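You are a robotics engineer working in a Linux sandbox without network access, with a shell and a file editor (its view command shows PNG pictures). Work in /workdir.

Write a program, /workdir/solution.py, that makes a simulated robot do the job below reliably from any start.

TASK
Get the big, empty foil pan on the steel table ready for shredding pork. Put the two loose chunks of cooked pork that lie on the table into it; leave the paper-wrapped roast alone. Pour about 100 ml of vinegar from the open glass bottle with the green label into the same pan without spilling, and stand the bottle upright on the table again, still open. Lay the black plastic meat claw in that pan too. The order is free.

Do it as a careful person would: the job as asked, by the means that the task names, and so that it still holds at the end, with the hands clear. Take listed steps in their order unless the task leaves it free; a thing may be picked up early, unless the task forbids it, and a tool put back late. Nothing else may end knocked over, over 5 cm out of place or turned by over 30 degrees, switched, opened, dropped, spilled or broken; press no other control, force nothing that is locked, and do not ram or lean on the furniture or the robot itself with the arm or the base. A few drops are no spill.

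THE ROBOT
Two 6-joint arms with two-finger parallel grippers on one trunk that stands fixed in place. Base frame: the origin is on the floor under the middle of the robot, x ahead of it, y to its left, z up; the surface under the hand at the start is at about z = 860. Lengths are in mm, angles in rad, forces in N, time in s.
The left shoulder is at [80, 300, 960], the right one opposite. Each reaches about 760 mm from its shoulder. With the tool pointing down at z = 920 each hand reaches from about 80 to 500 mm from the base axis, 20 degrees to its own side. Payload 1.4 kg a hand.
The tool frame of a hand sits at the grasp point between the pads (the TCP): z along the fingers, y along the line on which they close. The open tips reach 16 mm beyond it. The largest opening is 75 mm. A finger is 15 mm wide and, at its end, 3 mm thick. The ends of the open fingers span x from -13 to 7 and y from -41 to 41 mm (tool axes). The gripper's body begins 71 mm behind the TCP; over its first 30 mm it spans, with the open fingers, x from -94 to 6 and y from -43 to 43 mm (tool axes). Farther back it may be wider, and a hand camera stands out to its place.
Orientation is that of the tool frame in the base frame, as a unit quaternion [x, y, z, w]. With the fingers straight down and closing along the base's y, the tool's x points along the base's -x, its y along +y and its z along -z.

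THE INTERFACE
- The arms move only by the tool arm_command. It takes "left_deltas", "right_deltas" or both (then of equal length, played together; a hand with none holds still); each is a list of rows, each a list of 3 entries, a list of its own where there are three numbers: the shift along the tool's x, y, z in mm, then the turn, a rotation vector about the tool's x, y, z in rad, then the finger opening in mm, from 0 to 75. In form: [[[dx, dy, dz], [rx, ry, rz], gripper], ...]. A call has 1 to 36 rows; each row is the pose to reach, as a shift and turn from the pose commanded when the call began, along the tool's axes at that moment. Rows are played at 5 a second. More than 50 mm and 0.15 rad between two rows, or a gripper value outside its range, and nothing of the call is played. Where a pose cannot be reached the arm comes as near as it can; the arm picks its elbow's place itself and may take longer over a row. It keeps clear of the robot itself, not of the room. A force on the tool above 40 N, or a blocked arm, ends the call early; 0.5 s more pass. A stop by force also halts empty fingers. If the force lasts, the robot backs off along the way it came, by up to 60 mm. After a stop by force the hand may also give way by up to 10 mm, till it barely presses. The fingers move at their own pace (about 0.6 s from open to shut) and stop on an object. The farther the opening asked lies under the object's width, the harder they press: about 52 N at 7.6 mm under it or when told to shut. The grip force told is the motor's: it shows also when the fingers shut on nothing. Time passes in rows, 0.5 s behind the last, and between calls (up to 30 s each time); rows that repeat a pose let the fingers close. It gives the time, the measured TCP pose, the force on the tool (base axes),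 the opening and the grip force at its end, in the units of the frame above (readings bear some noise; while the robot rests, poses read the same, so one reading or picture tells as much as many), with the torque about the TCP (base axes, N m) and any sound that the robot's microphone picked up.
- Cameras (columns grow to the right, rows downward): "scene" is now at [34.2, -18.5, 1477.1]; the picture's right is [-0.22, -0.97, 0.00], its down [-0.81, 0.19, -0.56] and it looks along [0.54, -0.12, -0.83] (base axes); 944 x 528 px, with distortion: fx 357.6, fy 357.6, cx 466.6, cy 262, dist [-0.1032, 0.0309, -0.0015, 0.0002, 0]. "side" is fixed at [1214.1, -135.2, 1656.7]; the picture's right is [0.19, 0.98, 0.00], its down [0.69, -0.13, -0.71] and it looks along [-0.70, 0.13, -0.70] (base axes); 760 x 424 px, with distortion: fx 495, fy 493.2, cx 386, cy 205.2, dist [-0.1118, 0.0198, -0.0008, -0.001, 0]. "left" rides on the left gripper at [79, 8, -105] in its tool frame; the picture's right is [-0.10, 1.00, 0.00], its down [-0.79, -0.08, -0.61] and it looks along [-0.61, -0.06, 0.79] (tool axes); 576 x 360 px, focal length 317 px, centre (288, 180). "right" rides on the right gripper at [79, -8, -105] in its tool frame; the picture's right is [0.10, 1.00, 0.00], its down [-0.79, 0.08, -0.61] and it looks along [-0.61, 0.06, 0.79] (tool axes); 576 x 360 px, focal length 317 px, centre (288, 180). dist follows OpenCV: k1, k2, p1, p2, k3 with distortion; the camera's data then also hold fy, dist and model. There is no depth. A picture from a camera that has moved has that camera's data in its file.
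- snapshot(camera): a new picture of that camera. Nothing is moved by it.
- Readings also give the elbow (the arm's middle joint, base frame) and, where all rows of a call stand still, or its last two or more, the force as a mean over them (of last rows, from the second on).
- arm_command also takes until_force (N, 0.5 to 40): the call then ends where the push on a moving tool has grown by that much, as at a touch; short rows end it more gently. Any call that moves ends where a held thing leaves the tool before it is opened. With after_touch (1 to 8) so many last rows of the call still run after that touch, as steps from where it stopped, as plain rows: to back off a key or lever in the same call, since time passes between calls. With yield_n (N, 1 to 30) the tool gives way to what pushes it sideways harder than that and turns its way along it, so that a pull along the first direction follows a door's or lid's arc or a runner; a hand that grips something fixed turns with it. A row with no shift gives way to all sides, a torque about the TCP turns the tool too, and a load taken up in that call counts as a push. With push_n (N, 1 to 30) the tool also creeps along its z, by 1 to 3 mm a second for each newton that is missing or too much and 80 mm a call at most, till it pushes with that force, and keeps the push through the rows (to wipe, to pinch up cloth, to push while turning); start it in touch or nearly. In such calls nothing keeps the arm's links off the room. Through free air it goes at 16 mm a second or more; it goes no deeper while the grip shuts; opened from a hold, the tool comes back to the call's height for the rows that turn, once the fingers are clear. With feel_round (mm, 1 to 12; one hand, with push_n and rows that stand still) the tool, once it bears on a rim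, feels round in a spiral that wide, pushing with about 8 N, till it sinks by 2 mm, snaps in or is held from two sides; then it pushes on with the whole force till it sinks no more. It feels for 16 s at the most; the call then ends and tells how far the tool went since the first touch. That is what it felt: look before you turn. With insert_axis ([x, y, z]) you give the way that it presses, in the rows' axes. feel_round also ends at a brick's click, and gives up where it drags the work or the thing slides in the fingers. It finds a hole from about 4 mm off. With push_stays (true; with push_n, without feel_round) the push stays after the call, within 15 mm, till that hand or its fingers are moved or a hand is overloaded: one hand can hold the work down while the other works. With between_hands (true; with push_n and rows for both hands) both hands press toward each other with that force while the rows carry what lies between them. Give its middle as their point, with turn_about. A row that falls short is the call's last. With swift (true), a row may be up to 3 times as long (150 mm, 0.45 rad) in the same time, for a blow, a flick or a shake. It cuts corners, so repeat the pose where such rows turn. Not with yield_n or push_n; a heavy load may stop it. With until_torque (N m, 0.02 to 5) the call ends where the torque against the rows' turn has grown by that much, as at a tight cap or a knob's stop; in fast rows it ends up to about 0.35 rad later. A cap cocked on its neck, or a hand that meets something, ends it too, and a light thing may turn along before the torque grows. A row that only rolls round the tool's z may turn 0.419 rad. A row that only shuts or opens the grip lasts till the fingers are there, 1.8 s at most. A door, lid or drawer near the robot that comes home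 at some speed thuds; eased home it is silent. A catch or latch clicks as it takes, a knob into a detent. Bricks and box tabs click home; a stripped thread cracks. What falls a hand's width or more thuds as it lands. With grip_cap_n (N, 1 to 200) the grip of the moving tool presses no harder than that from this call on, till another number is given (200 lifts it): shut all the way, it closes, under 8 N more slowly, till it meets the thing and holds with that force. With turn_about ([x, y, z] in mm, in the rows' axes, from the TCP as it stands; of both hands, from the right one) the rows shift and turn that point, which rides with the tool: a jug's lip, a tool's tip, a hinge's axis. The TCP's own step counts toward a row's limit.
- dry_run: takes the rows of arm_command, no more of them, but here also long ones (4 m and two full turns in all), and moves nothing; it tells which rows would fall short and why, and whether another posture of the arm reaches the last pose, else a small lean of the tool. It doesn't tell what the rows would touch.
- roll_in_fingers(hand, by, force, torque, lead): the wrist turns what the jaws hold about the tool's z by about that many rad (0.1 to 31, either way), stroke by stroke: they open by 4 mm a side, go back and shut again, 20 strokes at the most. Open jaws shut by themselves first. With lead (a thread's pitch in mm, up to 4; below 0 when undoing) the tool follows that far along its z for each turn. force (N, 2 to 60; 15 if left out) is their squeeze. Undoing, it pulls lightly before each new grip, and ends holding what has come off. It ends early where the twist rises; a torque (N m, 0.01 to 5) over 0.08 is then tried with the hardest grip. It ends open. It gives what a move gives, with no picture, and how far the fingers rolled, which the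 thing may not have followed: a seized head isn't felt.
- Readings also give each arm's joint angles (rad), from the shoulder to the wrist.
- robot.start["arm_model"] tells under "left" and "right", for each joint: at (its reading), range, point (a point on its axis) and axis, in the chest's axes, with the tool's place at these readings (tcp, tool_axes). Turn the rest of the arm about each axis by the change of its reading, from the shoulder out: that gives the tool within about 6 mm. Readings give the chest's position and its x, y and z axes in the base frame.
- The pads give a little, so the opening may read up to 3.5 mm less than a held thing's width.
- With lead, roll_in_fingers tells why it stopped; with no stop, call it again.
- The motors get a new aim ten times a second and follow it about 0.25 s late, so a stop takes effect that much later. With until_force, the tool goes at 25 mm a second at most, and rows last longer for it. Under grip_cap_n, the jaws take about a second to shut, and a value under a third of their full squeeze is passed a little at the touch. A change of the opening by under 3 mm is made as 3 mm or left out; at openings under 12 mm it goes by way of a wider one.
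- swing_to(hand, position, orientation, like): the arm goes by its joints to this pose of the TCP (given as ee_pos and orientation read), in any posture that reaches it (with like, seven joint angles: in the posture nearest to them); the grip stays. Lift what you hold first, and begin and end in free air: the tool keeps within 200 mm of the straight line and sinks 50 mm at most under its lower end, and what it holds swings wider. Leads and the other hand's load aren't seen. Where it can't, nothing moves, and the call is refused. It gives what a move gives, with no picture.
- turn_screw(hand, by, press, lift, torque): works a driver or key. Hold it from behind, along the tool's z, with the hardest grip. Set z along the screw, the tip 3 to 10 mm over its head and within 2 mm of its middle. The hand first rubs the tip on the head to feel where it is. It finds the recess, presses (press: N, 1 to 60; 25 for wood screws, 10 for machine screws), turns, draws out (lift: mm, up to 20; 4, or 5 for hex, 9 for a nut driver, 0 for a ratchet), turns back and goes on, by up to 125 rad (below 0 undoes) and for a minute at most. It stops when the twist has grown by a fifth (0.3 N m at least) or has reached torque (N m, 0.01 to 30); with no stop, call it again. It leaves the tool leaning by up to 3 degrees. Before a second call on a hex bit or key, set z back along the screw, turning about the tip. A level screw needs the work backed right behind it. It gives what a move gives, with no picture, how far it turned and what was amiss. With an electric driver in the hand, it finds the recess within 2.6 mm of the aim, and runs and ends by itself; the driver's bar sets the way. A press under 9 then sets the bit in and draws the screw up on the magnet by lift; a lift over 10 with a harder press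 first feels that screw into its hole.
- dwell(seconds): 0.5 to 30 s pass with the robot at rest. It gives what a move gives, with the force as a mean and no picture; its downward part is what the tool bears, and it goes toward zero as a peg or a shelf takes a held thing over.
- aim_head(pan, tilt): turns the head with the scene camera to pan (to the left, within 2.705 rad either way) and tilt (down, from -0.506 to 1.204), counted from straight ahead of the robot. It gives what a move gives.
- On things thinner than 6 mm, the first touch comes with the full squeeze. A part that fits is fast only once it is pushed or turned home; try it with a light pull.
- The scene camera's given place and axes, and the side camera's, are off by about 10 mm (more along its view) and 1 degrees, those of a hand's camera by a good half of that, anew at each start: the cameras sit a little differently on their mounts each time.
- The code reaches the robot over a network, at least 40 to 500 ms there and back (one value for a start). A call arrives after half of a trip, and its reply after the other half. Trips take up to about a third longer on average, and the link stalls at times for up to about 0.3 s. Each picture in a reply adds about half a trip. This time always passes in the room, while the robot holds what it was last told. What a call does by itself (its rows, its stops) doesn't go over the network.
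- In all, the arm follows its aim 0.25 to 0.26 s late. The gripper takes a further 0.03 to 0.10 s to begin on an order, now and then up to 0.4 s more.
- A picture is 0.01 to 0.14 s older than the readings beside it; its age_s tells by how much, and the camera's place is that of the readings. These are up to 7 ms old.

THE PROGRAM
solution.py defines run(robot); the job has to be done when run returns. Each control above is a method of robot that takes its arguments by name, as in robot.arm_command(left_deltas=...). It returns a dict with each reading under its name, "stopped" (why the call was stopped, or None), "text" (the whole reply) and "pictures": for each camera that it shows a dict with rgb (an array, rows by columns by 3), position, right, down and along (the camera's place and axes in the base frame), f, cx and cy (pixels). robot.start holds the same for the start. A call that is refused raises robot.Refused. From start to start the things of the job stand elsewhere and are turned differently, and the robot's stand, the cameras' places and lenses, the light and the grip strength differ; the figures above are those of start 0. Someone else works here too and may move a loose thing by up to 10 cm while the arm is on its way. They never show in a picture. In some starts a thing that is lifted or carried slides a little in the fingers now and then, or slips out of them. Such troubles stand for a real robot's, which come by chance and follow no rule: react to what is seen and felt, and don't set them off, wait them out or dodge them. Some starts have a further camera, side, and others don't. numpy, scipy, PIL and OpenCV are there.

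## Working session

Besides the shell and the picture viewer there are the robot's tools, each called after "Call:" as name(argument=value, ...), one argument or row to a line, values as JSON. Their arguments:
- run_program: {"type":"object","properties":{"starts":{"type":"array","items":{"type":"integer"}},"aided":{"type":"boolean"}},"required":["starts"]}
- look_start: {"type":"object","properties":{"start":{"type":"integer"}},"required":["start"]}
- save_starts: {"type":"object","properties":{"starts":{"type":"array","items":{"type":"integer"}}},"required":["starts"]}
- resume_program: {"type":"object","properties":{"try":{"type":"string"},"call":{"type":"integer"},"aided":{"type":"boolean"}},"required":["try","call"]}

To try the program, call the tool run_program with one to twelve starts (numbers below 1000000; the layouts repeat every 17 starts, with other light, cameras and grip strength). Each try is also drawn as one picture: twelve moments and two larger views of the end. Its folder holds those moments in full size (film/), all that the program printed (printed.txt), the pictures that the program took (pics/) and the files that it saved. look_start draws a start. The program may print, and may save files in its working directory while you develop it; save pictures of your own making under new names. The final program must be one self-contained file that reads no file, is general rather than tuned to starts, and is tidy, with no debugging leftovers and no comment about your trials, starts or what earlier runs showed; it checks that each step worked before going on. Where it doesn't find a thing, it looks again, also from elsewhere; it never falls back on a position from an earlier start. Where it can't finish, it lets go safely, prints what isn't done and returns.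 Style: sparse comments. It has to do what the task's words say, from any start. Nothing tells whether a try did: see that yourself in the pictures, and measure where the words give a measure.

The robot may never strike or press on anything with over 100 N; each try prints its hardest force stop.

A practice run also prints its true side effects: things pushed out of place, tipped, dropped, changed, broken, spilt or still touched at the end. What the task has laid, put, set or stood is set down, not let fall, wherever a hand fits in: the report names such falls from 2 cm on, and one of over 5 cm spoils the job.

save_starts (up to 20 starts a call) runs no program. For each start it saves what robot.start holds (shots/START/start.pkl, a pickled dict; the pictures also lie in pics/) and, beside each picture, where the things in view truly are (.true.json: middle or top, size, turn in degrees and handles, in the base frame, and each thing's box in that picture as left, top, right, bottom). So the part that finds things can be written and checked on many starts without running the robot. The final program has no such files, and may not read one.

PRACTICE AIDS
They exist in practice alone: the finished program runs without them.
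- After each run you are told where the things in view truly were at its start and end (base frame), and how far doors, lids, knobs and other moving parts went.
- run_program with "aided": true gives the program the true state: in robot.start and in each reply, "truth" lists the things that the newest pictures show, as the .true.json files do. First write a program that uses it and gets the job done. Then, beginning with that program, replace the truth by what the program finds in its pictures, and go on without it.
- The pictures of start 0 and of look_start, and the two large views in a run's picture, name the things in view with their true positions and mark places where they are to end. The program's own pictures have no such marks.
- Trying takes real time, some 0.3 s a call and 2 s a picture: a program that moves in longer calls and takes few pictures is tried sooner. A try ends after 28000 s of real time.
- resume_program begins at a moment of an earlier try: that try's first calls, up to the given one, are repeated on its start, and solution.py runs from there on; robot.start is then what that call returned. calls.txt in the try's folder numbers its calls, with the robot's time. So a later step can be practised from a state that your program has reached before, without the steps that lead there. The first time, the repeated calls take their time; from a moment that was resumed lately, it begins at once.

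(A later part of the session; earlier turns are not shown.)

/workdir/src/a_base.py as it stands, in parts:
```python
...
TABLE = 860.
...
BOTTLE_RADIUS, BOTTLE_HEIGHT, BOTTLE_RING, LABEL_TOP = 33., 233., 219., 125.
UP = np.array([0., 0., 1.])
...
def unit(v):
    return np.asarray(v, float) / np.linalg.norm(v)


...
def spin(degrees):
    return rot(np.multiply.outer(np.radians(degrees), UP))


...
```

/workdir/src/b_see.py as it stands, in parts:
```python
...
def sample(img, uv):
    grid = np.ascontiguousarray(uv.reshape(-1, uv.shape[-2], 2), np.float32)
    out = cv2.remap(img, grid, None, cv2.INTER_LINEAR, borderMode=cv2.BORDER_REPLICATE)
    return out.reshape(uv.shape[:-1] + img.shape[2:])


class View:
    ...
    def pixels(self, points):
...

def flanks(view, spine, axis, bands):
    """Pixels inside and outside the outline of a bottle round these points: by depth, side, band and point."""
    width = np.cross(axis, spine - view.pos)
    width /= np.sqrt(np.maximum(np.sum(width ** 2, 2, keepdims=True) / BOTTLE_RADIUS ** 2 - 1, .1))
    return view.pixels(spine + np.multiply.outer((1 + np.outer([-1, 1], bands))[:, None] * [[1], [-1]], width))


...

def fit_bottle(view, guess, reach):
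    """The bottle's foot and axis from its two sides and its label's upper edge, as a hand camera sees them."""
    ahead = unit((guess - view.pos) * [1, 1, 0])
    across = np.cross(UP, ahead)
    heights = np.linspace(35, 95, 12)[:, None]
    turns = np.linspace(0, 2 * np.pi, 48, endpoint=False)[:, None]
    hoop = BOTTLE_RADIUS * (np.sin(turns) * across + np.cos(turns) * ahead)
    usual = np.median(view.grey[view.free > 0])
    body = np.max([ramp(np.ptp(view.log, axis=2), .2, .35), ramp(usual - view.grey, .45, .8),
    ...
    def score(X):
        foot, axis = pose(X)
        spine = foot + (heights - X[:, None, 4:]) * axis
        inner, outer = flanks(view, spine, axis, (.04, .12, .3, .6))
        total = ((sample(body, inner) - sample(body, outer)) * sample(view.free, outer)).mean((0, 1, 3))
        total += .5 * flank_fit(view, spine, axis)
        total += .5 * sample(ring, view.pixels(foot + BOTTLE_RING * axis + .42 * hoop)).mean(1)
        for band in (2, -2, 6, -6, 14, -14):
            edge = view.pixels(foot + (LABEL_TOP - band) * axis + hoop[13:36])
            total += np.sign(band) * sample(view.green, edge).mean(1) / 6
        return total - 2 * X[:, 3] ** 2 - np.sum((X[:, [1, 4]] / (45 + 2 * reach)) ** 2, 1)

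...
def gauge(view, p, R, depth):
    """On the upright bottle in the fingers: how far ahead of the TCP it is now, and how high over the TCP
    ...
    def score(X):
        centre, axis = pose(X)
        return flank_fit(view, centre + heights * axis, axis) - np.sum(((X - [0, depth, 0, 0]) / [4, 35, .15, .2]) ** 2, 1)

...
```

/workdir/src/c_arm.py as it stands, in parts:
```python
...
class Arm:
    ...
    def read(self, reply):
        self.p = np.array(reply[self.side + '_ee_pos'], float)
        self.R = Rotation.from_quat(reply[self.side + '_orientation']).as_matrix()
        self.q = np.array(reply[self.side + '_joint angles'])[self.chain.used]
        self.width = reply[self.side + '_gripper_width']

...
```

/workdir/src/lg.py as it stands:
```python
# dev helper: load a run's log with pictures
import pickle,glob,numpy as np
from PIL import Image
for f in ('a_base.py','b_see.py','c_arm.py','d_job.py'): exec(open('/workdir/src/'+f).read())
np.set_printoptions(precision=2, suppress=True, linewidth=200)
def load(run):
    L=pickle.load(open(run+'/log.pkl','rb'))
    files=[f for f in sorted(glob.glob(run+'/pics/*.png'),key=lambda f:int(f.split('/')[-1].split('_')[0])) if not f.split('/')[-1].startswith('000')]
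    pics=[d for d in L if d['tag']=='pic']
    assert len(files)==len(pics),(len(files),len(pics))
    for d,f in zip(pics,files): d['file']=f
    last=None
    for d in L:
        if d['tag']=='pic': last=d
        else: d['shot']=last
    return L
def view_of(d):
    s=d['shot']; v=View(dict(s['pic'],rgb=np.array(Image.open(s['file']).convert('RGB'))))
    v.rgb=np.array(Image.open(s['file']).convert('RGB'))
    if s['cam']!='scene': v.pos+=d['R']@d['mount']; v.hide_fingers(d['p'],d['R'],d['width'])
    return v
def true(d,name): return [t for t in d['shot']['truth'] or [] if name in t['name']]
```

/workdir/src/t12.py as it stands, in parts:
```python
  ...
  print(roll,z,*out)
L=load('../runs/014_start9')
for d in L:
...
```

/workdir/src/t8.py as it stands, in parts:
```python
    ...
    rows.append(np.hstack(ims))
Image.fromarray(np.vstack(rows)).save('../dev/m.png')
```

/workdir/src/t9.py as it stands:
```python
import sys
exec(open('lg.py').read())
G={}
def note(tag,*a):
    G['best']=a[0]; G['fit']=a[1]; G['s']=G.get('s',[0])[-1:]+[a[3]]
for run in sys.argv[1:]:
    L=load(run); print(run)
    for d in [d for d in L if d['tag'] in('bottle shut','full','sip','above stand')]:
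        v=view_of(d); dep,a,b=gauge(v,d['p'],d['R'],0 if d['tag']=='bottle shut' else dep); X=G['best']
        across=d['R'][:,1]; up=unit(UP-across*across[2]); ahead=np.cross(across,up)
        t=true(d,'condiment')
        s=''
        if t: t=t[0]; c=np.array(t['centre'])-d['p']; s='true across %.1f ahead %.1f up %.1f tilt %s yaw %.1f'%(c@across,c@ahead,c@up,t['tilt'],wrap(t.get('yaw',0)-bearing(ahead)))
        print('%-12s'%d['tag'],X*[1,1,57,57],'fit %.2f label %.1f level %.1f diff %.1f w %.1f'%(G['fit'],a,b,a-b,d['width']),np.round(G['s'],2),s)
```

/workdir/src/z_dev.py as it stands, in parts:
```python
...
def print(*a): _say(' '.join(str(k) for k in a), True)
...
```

View /workdir/dev/m.png

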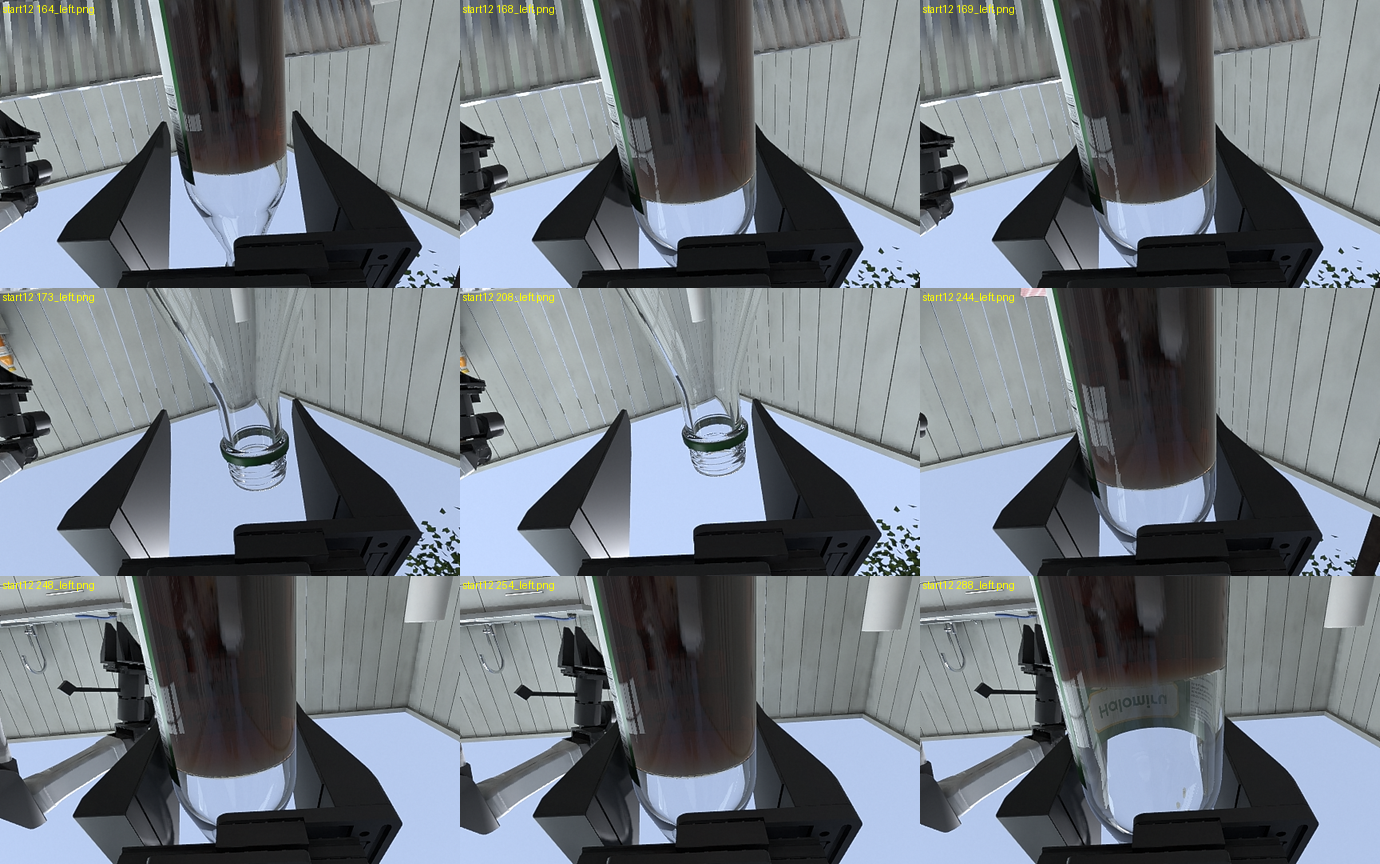

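```bash
cd /workdir/src && cat > t13.py <<'E'
import sys
exec(open('lg.py').read())
def note(*a,**k): pass
import matplotlib; matplotlib.use('agg'); import matplotlib.pyplot as plt
items=[('014_start12','bottle shut',0),('014_start12','bottle shut',2),('014_start12','full',0),('010_start12','bottle shut',0),('010_start7','full',0),('010_start7','sip',-1),('009_start0','sip',-1),('014_start9','bottle shut',0),('014_start5','bottle shut',0),('014_start5','sip',-1),('014_start7','bottle shut',0),('010_start2','sip',-1)]
fig,ax=plt.subplots(3,4,figsize=(17,9))
for a,(run,tag,i) in zip(ax.ravel(),items):
    d=[d for d in load('../runs/'+run) if d['tag']==tag][i]; v=view_of(d)
    across=d['R'][:,1]; up=unit(UP-across*across[2]); ahead=np.cross(across,up)
    h=np.linspace(-15,-50,60)[:,None,None]; spine=d['p']+h*up
    w=np.cross(up,spine-v.pos); w/=np.sqrt(np.sum(w**2,2,keepdims=True)/33**2-1)
    k=np.linspace(.6,1.4,160)
    for s,c in((1,'r'),(-1,'b')): a.plot(k,np.median(sample(v.grey,v.pixels(spine+s*k[:,None]*w)),0),c)
    a.set_title('%s %s w%.1f'%(run,tag,d['width'])); a.grid()
plt.tight_layout(); plt.savefig('../dev/m.png',dpi=90)
E
python t13.py; python t9.py ../runs/014_start{5,7,9} | cut -c1-150 | grep -v '^sip'
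```

```text
../runs/014_start5
bottle shut  [-0.04 -6.11 -0.14  0.74] fit 0.60 label 19.8 level 0.0 diff 19.8 w 63.8 [0.18 0.24] true across -5.1 ahead -23.4 up 25.4 tilt 0 yaw 38.5
full         [-0.08 -6.13 -0.13  0.15] fit 0.65 label 19.2 level -0.2 diff 19.5 w 63.8 [0.15 0.22] true across -10.2 ahead -19.2 up 23.6 tilt 0 yaw 38
above stand  [ 0.58 -8.9  -1.29  0.93] fit 0.56 label 17.0 level -34.5 diff 51.5 w 63.8 [0.15 0.41] true across -5.2 ahead -22.4 up 24.7 tilt 1 yaw 38
../runs/014_start7
bottle shut  [-0.7  -6.08  1.13  0.31] fit 0.55 label 15.5 level 1.5 diff 14.0 w 64.4 [0.11 0.27] true across -10.2 ahead -23.0 up 24.3 tilt 0 yaw 52.
full         [-0.25 -9.58 -0.1   1.23] fit 0.47 label 13.5 level -0.2 diff 13.8 w 64.1 [0.12 0.25] true across -16.4 ahead -17.8 up 21.3 tilt 0 yaw 52
above stand  [-0.41 -6.76  0.72  0.18] fit 0.53 label 15.2 level -34.0 diff 49.2 w 64.0 [0.12 0.31] true across -11.9 ahead -20.7 up 22.4 tilt 0 yaw 5
../runs/014_start9
bottle shut  [-0.77 -7.86  0.79 -0.43] fit 0.57 label 18.2 level -7.8 diff 26.0 w 63.1 [0.23 0.29] true across 1.0 ahead -11.8 up 7.2 tilt 0 yaw 39.5
full         [-0.91 -6.66  0.46 -0.08] fit 0.54 label 19.2 level -7.8 diff 27.0 w 63.1 [0.21 0.32] true across 2.0 ahead -12.2 up 2.5 tilt 1 yaw 40.1
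above stand  [  0.47 -27.01   0.31  -0.  ] fit 0.60 label 2.8 level -55.0 diff 57.8 w 61.0 [0.19 0.3 ] true across -1.8 ahead -24.4 up -6.5 tilt 1 yawTraceback (most recent call last):
  File "/workdir/src/t13.py", line 4, in <module>
    import matplotlib; matplotlib.use('agg'); import matplotlib.pyplot as plt
    ^^^^^^^^^^^^^^^^^
ModuleNotFoundError: No module named 'matplotlib'
```

View /workdir/dev/m.png

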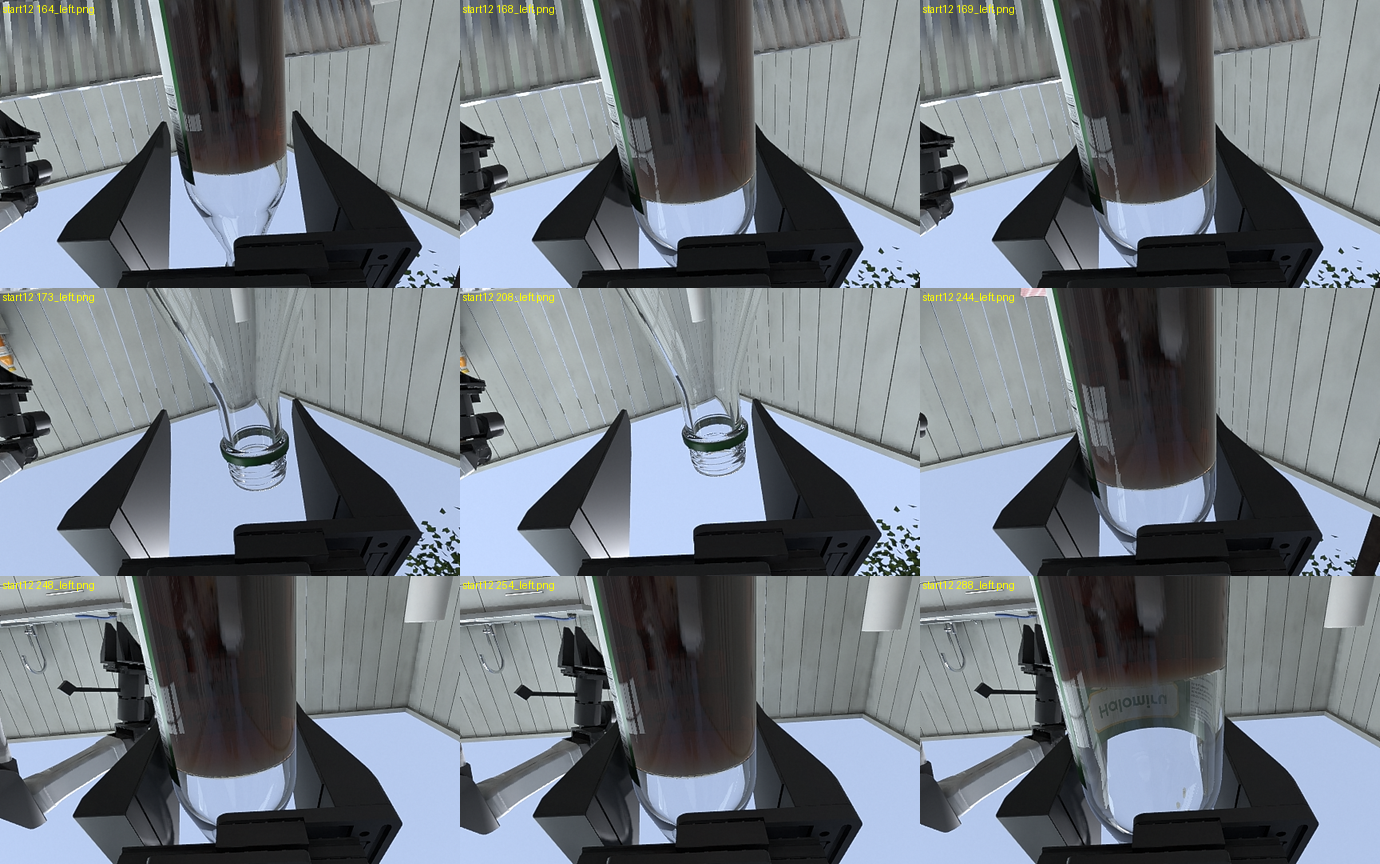

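```bash
cd /workdir/src && cat > t13.py <<'E'
import sys
exec(open('lg.py').read())
def note(*a,**k): pass
items=[('014_start12','bottle shut',0),('014_start12','bottle shut',2),('014_start12','full',0),('010_start12','bottle shut',0),('010_start7','full',0),('010_start7','sip',-1),('009_start0','sip',-1),('014_start9','bottle shut',0),('014_start9','sip',-1),('014_start5','sip',-1),('014_start7','bottle shut',0),('010_start2','sip',-1)]
ims=[]
for run,tag,i in items:
    d=[d for d in load('../runs/'+run) if d['tag']==tag][i]; v=view_of(d)
    across=d['R'][:,1]; up=unit(UP-across*across[2]); ahead=np.cross(across,up)
    h=np.linspace(-15,-50,60)[:,None,None]; spine=d['p']+h*up
    w=np.cross(up,spine-v.pos); w/=np.sqrt(np.sum(w**2,2,keepdims=True)/33**2-1)
    k=np.linspace(.7,1.5,400); im=np.full((240,400,3),255,np.uint8); im[:,::50]=200; im[::40]=200; im[:,150]=100
    for s,c in((1,(255,0,0)),(-1,(0,0,255))):
        g=np.median(sample(v.grey,v.pixels(spine+s*k[:,None]*w)),0); cv2.polylines(im,[np.c_[np.arange(400),(5.8-g)*80].astype(np.int32)],False,c)
    cv2.putText(im,'%s %s w%.1f'%(run,tag,d['width']),(5,235),0,.5,(0,0,0)); im[:,-2:]=0; im[:1]=0; ims.append(im)
Image.fromarray(np.vstack([np.hstack(ims[i:i+4]) for i in (0,4,8)])).save('../dev/m.png')
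E
python t13.py
```

```text
(no output)
```

View /workdir/dev/m.png

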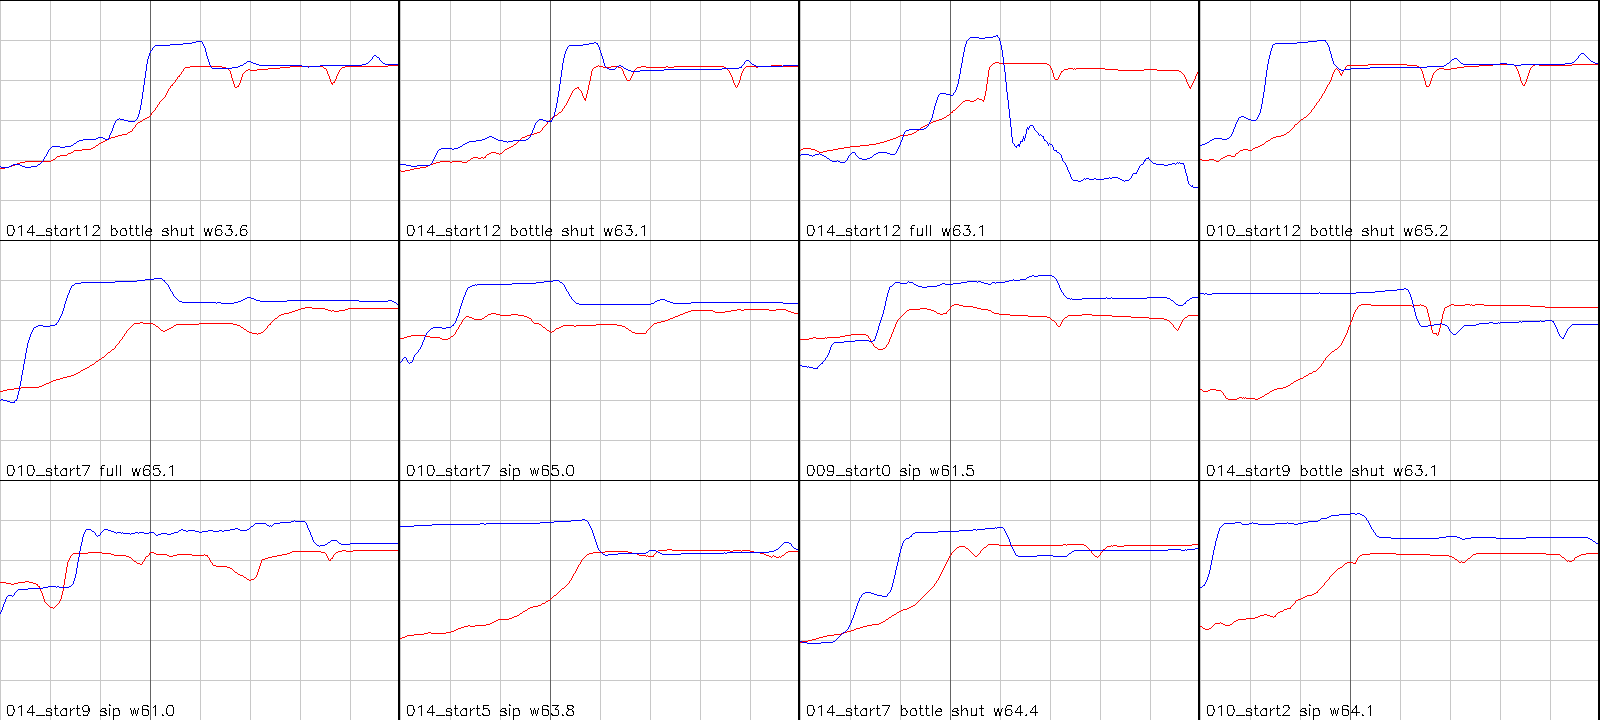

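```bash
cd /workdir/src && python - <<'E'
s=open('b_see.py').read()
a=s.index("def flanks"); b=s.index("def fit_bottle")
new='''def flanks(view, spine, axis, radii):
    """Pixels at multiples of the bottle's outline round these points, by multiple, side and point."""
    width = np.cross(axis, spine - view.pos)
    width /= np.sqrt(np.maximum(np.sum(width ** 2, 2, keepdims=True) / BOTTLE_RADIUS ** 2 - 1, .1))
    return view.pixels(spine + np.multiply.outer(np.outer(radii, [1, -1]), width))


def flank_fit(view, spine, axis):
    """How well the outline lies on outermost edges. The pale label stands out less than the dark vinegar."""
    uv = flanks(view, spine, axis, (.96, .98, .992, 1.04, 1.02, 1.008, 1.07, 1.1, 1.14))
    inner, outer, beyond = np.split(sample(view.grey, uv), 3)
    free = sample(view.free, uv[6])

    def edge(step):
        return np.maximum(*[(np.tanh(step / contrast) * free).mean((0, 3)) for contrast in (.15, -.7)]).mean(0)

    return edge(inner - outer) - .6 * edge(outer[1] - beyond)


'''
s=s[:a]+new+s[b:]
s=s.replace("        inner, outer = flanks(view, spine, axis, (.04, .12, .3, .6))\n","        inner, outer = np.split(flanks(view, spine, axis, (.92, .85, .7, .4, 1., 1.08, 1.25, 1.55)), 2)\n")
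s=s.replace("        total += .5 * flank_fit(view, spine, axis)\n","        total += flank_fit(view, spine, axis)\n")
s=s.replace("[4, 35, .15, .2]","[4, 45, .15, .2]")
open('b_see.py','w').write(s)
E
R="../runs/010_start12 ../runs/010_start7 ../runs/010_start2 ../runs/010_start3 ../runs/009_start0 ../runs/013_start2 ../runs/014_start5 ../runs/014_start7 ../runs/014_start9 ../runs/014_start12"
cat > t11.py <<'E'
import sys
exec(open('lg.py').read())
def note(*a,**k): pass
for run in sys.argv[1:]:
    L=load(run); s=[d for d in L if d['tag']=='bottle shut'][0]; ds=[d for d in L if d['tag']=='bottle' and d['n']<s['n']][-5:]
    dep,a,b=gauge(view_of(s),s['p'],s['R'],0); z=s['p'][2]+a-LABEL_TOP
    out=[]; ahead=unit(s['R'][:,2]*[1,1,0]); B=np.c_[np.cross(UP,ahead),ahead,UP]
    guess=np.r_[ds[0]['a'][0][:2],TABLE]
    for d,reach in zip(ds,(40,20,0,0,0)):
        guess,axis,fit=fit_bottle(view_of(d),guess,reach); out.append('%s %.2f'%(((guess-np.r_[(s['p']+dep*ahead)[:2],z])@B).round().astype(int),fit))
    print(run[8:],'z %.0f dep %.1f w %.1f'%(z,dep,s['width']),*out)
E
cat > t9.py <<'E'
import sys
exec(open('lg.py').read())
G={}
def note(tag,*a): G['best']=a[0]; G['fit']=a[1]
for run in sys.argv[1:]:
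    L=load(run); rows=[]
    for d in [d for d in L if d['tag'] in('bottle shut','full','sip','above stand')]:
        v=view_of(d); dep,a,b=gauge(v,d['p'],d['R'],0 if d['tag']=='bottle shut' else dep)
        across=d['R'][:,1]; up=unit(UP-across*across[2]); ahead=np.cross(across,up)
        t=true(d,'condiment'); c=np.array(t[0]['centre'])-d['p'] if t else np.full(3,np.nan)
        rows.append([G['fit']*100,dep,dep-c@ahead,a,a-c@up,a-b])
    print(run)
    for n,r in zip(('fit','depth','-true','label','-true','diff'),np.array(rows).T): print('  %6s'%n,' '.join('%5.1f'%x for x in r))
E
python t11.py $R; python t9.py $R
```

```text
010_start12 z 867 dep 4.5 w 65.2 [ 8 -3 -2] 1.56 [ 3  1 -1] 1.52 [ 3  2 -2] 1.47 [ 5  0 -1] 1.49
010_start7 z 843 dep 0.3 w 65.1 [-27 -12   0] 1.29 [-19   0   0] 1.46 [-13  -4   1] 1.52 [-13  -7   1] 1.24
010_start2 z 870 dep -0.8 w 64.3 [ 7 -8 -5] 1.58 [ 2  0 -4] 1.35 [ 1  4 -5] 1.10 [-2  1  0] 0.88
010_start3 z 859 dep 2.9 w 64.8 [-5 -2 -3] 1.49 [-5 -1  0] 1.35 [-5 -2  0] 1.44 [-5 -2  0] 1.24
009_start0 z 865 dep -4.7 w 63.2 [ 2 10  6] 1.53 [0 6 5] 1.56 [0 3 1] 1.34 [1 2 0] 1.42
013_start2 z 869 dep 2.8 w 64.5 [ 5 -7 -5] 1.65 [ 0 -1 -3] 1.35 [-1 -1 -4] 1.24 [-3 -2  0] 0.88
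014_start5 z 846 dep -6.5 w 63.8 [-22   0   4] 1.19 [-5  5  2] 1.48 [-1  1  3] 1.31 [-1 -1  4] 1.35 [ 1 -3  3] 1.25
014_start7 z 842 dep -6.2 w 64.4 [-29 -13   1] 1.34 [-18  -2   0] 1.32 [-12  -5   0] 1.49 [-12  -2   1] 1.26 [-13   1   0] 1.36
014_start9 z 863 dep -7.8 w 63.1 [1 3 1] 1.62 [-1  6  2] 1.72 [0 2 2] 1.56 [0 0 1] 1.43 [0 0 1] 1.42
014_start12 z 867 dep -9.0 w 63.6 [10 -1 -2] 1.73 [ 6  3 -1] 1.43 [ 3 -2  0] 1.42 [ 3  4 -1] 1.46 [ 4  2 -2] 1.42
../runs/010_start12
     fit  54.8  62.2  63.8  61.8  63.0  58.1  61.9  55.3  52.1
   depth   4.5   3.9   2.7   2.2   1.6  -0.2  -0.2   0.1   0.8
   -true   4.5   8.0   7.0   7.1   7.1   6.9   7.4   7.9   3.2
   label  20.2  19.8  19.2  19.5  18.8   nan  18.5  18.2  19.2
   -true  15.0  18.8  19.6  19.7  19.0   nan  19.1  18.6  16.8
    diff  10.5  10.5  10.5  10.5  10.0   nan  28.8  42.2  42.8
../runs/010_start7
     fit  53.4  48.2  49.4  45.3  48.0  46.4  46.0  45.7  52.2
   depth   0.3  -0.3  -1.1  -1.4  -0.5  -1.5  -1.7  -0.8  -0.4
   -true  15.4  10.8   8.8   8.7  10.0   8.9   8.6   9.1  13.8
   label  16.5  15.8  15.0  15.0  15.8  15.0  14.2  15.0  15.8
   -true  -7.4  -6.4  -6.0  -6.7  -6.1  -6.3  -7.5  -6.8  -7.6
    diff  14.2  14.0  13.8  14.0  18.5  36.0  48.5  56.2  57.0
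../runs/010_start2
     fit  62.0  49.5  55.5  50.2  51.5  54.1  49.4  46.7  45.0  52.6
   depth  -0.8  -1.4  -1.9  -2.1  -2.1  -2.1  -3.5  -2.9  -3.2  -1.8
   -true  -0.1   4.6   4.1   3.9   4.3   4.1   2.7   3.3   3.4  -1.3
   label  15.5  15.2  14.8  15.0  14.5  14.8  14.2  14.2  14.2  15.2
   -true  17.8  23.4  24.3  24.1  23.3  23.8  23.9  23.2  22.9  19.3
    diff  10.5  11.0  11.0  11.0  10.8  12.2  30.2  39.8  46.2  46.8
../runs/010_start3
     fit  59.3  53.7  56.9  57.3  53.3  55.9  55.8  53.7  58.6
   depth   2.9   3.1   2.7   2.8   3.1   3.1   2.9   2.6   3.0
   -true   7.2   5.3   5.5   4.9   5.4   5.5   5.6   5.3   5.1
   label  15.5  15.5  15.5  15.2  15.2  15.0  15.5  15.2  15.2
   -true   7.2  12.6  13.3  13.3  13.4  12.7  13.5  12.9   9.8
    diff   6.8   7.0   7.0   7.0   7.0  19.8  32.2  38.2  38.2
../runs/009_start0
     fit  57.5  57.2  56.9  57.0  55.5  53.5  54.3  54.1  50.0  42.3  41.4  48.1
   depth  -4.7  -6.1  -6.1  -6.2  -8.1  -8.2  -8.5  -8.3 -10.1 -11.3 -19.9 -17.0
   -true   0.5  -0.9  -1.4  -1.0   1.8   0.2   0.9   0.9   1.9   1.8  -1.7   0.5
   label  17.5  16.8  16.8  17.0  14.5  14.5  14.5  14.8  13.0  11.0   5.5   7.5
   -true  12.9  14.3  14.8  14.8  14.9  14.6  14.8  15.2  15.4  15.9  13.3  15.4
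    diff  25.5  25.5  25.5  25.5  25.8  25.5  25.5  25.5  26.8  43.8  51.2  53.0
../runs/013_start2
     fit  57.5  52.3  55.8  56.9  55.0  55.7  52.7  50.4  51.4
   depth   2.8   1.5   2.9   2.9   2.9   2.9   2.9   2.8   2.4
   -true  -0.2  -3.0   0.8   0.2   0.0   0.5   0.3   0.9   0.0
   label  15.2  14.0  15.5  15.2  16.0  15.5  15.2  15.5  15.2
   -true  17.5  22.5  24.8  24.5  24.6  24.7  23.9  23.8  19.6
    diff  10.5  10.2  11.0  11.0  11.0  17.8  32.2  42.2  41.5
../runs/014_start5
     fit  62.0  66.4  66.1  66.2  66.5  62.4  57.6  57.0  51.6
   depth  -6.5  -6.2  -6.4  -6.5  -6.6  -6.9  -6.8  -7.1  -6.2
   -true  16.9  13.1  12.9  12.7  12.4  12.9  12.3  11.4  16.2
   label  19.2  19.2  19.5  19.5  19.2  19.5  19.2  19.2  19.8
   -true  -6.2  -4.4  -3.5  -3.5  -3.4  -3.9  -3.6  -3.9  -5.0
    diff  19.2  19.5  19.5  19.5  20.5  40.2  50.5  53.0  53.5
../runs/014_start7
     fit  57.2  45.6  48.0  47.4  48.8  47.6  44.4  44.5  51.9
   depth  -6.2  -9.7  -8.7  -8.1  -7.8  -7.5  -8.3  -9.1  -7.0
   -true  16.9   8.1   9.0   9.1  10.2  10.2   9.7   9.0  13.7
   label  15.5  13.5  14.8  14.5  14.5  15.0  14.5  14.0  15.0
   -true  -8.8  -7.8  -5.5  -5.5  -6.0  -5.2  -6.1  -6.2  -7.4
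    diff  14.0  14.0  14.2  14.2  17.8  33.5  44.2  47.8  49.0
../runs/014_start9
     fit  61.0  53.8  52.4  56.8  54.0  55.8  52.5  56.0  56.8  50.2
   depth  -7.8  -6.8 -17.7 -18.5 -20.9 -22.1 -21.0 -23.7 -23.6 -27.1
   -true   4.0   5.4   2.3   1.3   2.7   1.6   2.4   1.7   2.1  -2.8
   label  18.5  19.2  10.2   9.8   8.5   7.2   8.5   5.2   5.5   2.8
   -true  11.3  16.8  14.6  13.9  15.3  14.0  14.8  13.8  14.2   9.2
    diff  26.2  27.0  25.8  25.8  26.2  26.0  40.5  56.5  60.8  57.8
../runs/014_start12
     fit  54.2  46.2  47.1  67.0  69.4  70.0  64.1  65.4  66.6  55.7  58.8  44.2
   depth  -9.0  -6.7  -8.0  -9.0  -9.6 -10.1 -10.4 -12.9 -13.2 -19.3 -25.2 -24.7
   -true   4.7   3.7   5.4   8.0   7.4   7.8   7.8   9.1   8.7   7.1   5.9   0.6
   label  20.0  21.2  20.8  19.5  19.2  19.2   nan  18.5  17.2  13.8   8.5   9.8
   -true  15.1  16.0  16.4  18.8  20.3  20.3   nan  22.0  20.2  18.5  16.8  15.1
    diff  10.5  10.2  10.8  10.5  10.5  10.8   nan  17.5  25.5  40.0  40.8  40.8
```

```bash
cd /workdir/src && cat > t14.py <<'E'
import sys,re
exec(open('lg.py').read())
E=[]
for run in sys.argv[1:]:
    L=load(run); txt=open(run+'/notes.txt').read().split('\n')
    for i,d in enumerate(L):
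        if d['tag']!='release': continue
        pick=[x for x in L[:i] if x['tag']=='pick'][-1]; kind,head=pick['a'][0][:2]
        shut=[x for x in L[:i] if x['tag']=='shut'][-1]; hand=shut['goal'][0]
        ln=[t for t in txt if t.startswith('#%d '%d['n']) and ' pan [' in t]
        pan=np.array(re.findall(r'-?\d+',ln[0].split('pan(')[1])[:2],float)
        nxt=[x for x in L[i:] if x['tag']=='survey'][0]; op=[x for x in L[i:] if x['tag']=='open'][0]
        tg=d['a'][3][:2]; T=nxt['shot']['truth']
        if not T: continue
        tp=np.array([t for t in T if 'pan' in t['name']][0]['centre'][:2],float)
        c=[np.array(t['centre'][:2])-(spin(t.get('yaw',0))[:2,0]*47 if kind=='claw' else 0) for t in T if kind in t['name']]
        c=min(c,key=lambda c:np.linalg.norm(c-tg))
        e=(c-tp)-(tg-pan); b=(hand-head)[:2]; E.append(np.r_[e,b])
        print(run[8:],kind,'planned',(tg-pan).round(),'room %.0f sw %d lean %d'%tuple(d['a'][:3]),'err',e.round(),'bias',b.round(),'corrected',(e+b).round(),'pan err',pan-tp,'ez %.0f'%(op['p'][2]-op['goal'][0][2]))
E=np.array(E); print('rms',np.sqrt((E[:,:2]**2).mean(0)),np.sqrt(((E[:,:2]+E[:,2:])**2).mean(0)),'mean',E.mean(0))
E
python t14.py ../runs/014_start{5,7,9,12}
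```

```text
014_start5 pork planned [-138.   -7.] room 31 sw 90 lean 21 err [ 3. 20.] bias [  3. -14.] corrected [5. 7.] pan err [ 2. 27.] ez 10
014_start5 pork planned [-164.  -70.] room 10 sw 30 lean 21 err [ 1. 25.] bias [ 14. -20.] corrected [15.  6.] pan err [-5. 19.] ez 2
014_start5 claw planned [-39.  -9.] room 17 sw 0 lean 21 err [ 7. 14.] bias [ 12. -11.] corrected [20.  3.] pan err [-5. 19.] ez 9
014_start7 pork planned [-138.  -33.] room 37 sw -30 lean 0 err [-9. -7.] bias [ 21. -10.] corrected [ 12. -18.] pan err [-9.  2.] ez 6
014_start7 pork planned [-152.   47.] room 26 sw 30 lean 7 err [-13. -11.] bias [ 12. -10.] corrected [ -1. -21.] pan err [-9.  3.] ez 7
014_start7 claw planned [-26.  -7.] room 26 sw 0 lean 14 err [-4. -3.] bias [24. -5.] corrected [20. -8.] pan err [-9.  5.] ez 15
014_start9 pork planned [-167.  -47.] room 22 sw -30 lean 21 err [8. 6.] bias [ -4. -20.] corrected [  4. -14.] pan err [12. 16.] ez 1
014_start9 pork planned [-82. -77.] room 5 sw -30 lean 21 err [20. 10.] bias [  5. -15.] corrected [25. -6.] pan err [12. 16.] ez 9
014_start12 pork planned [-137.  -36.] room 37 sw -30 lean 0 err [ 6. -5.] bias [ 7. 10.] corrected [14.  5.] pan err [ 3. -5.] ez 15
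014_start12 pork planned [-153.   47.] room 24 sw 30 lean 0 err [ 2. -8.] bias [-2. 23.] corrected [-1. 15.] pan err [ 3. -4.] ez 12
014_start12 claw planned [-26.   6.] room 40 sw -30 lean 0 err [  8. -12.] bias [-35.   8.] corrected [-27.  -5.] pan err [ 3. -4.] ez 9
rms [ 9.  12.9] [15.81 11.36] mean [ 2.64  2.61  5.19 -5.86]
```

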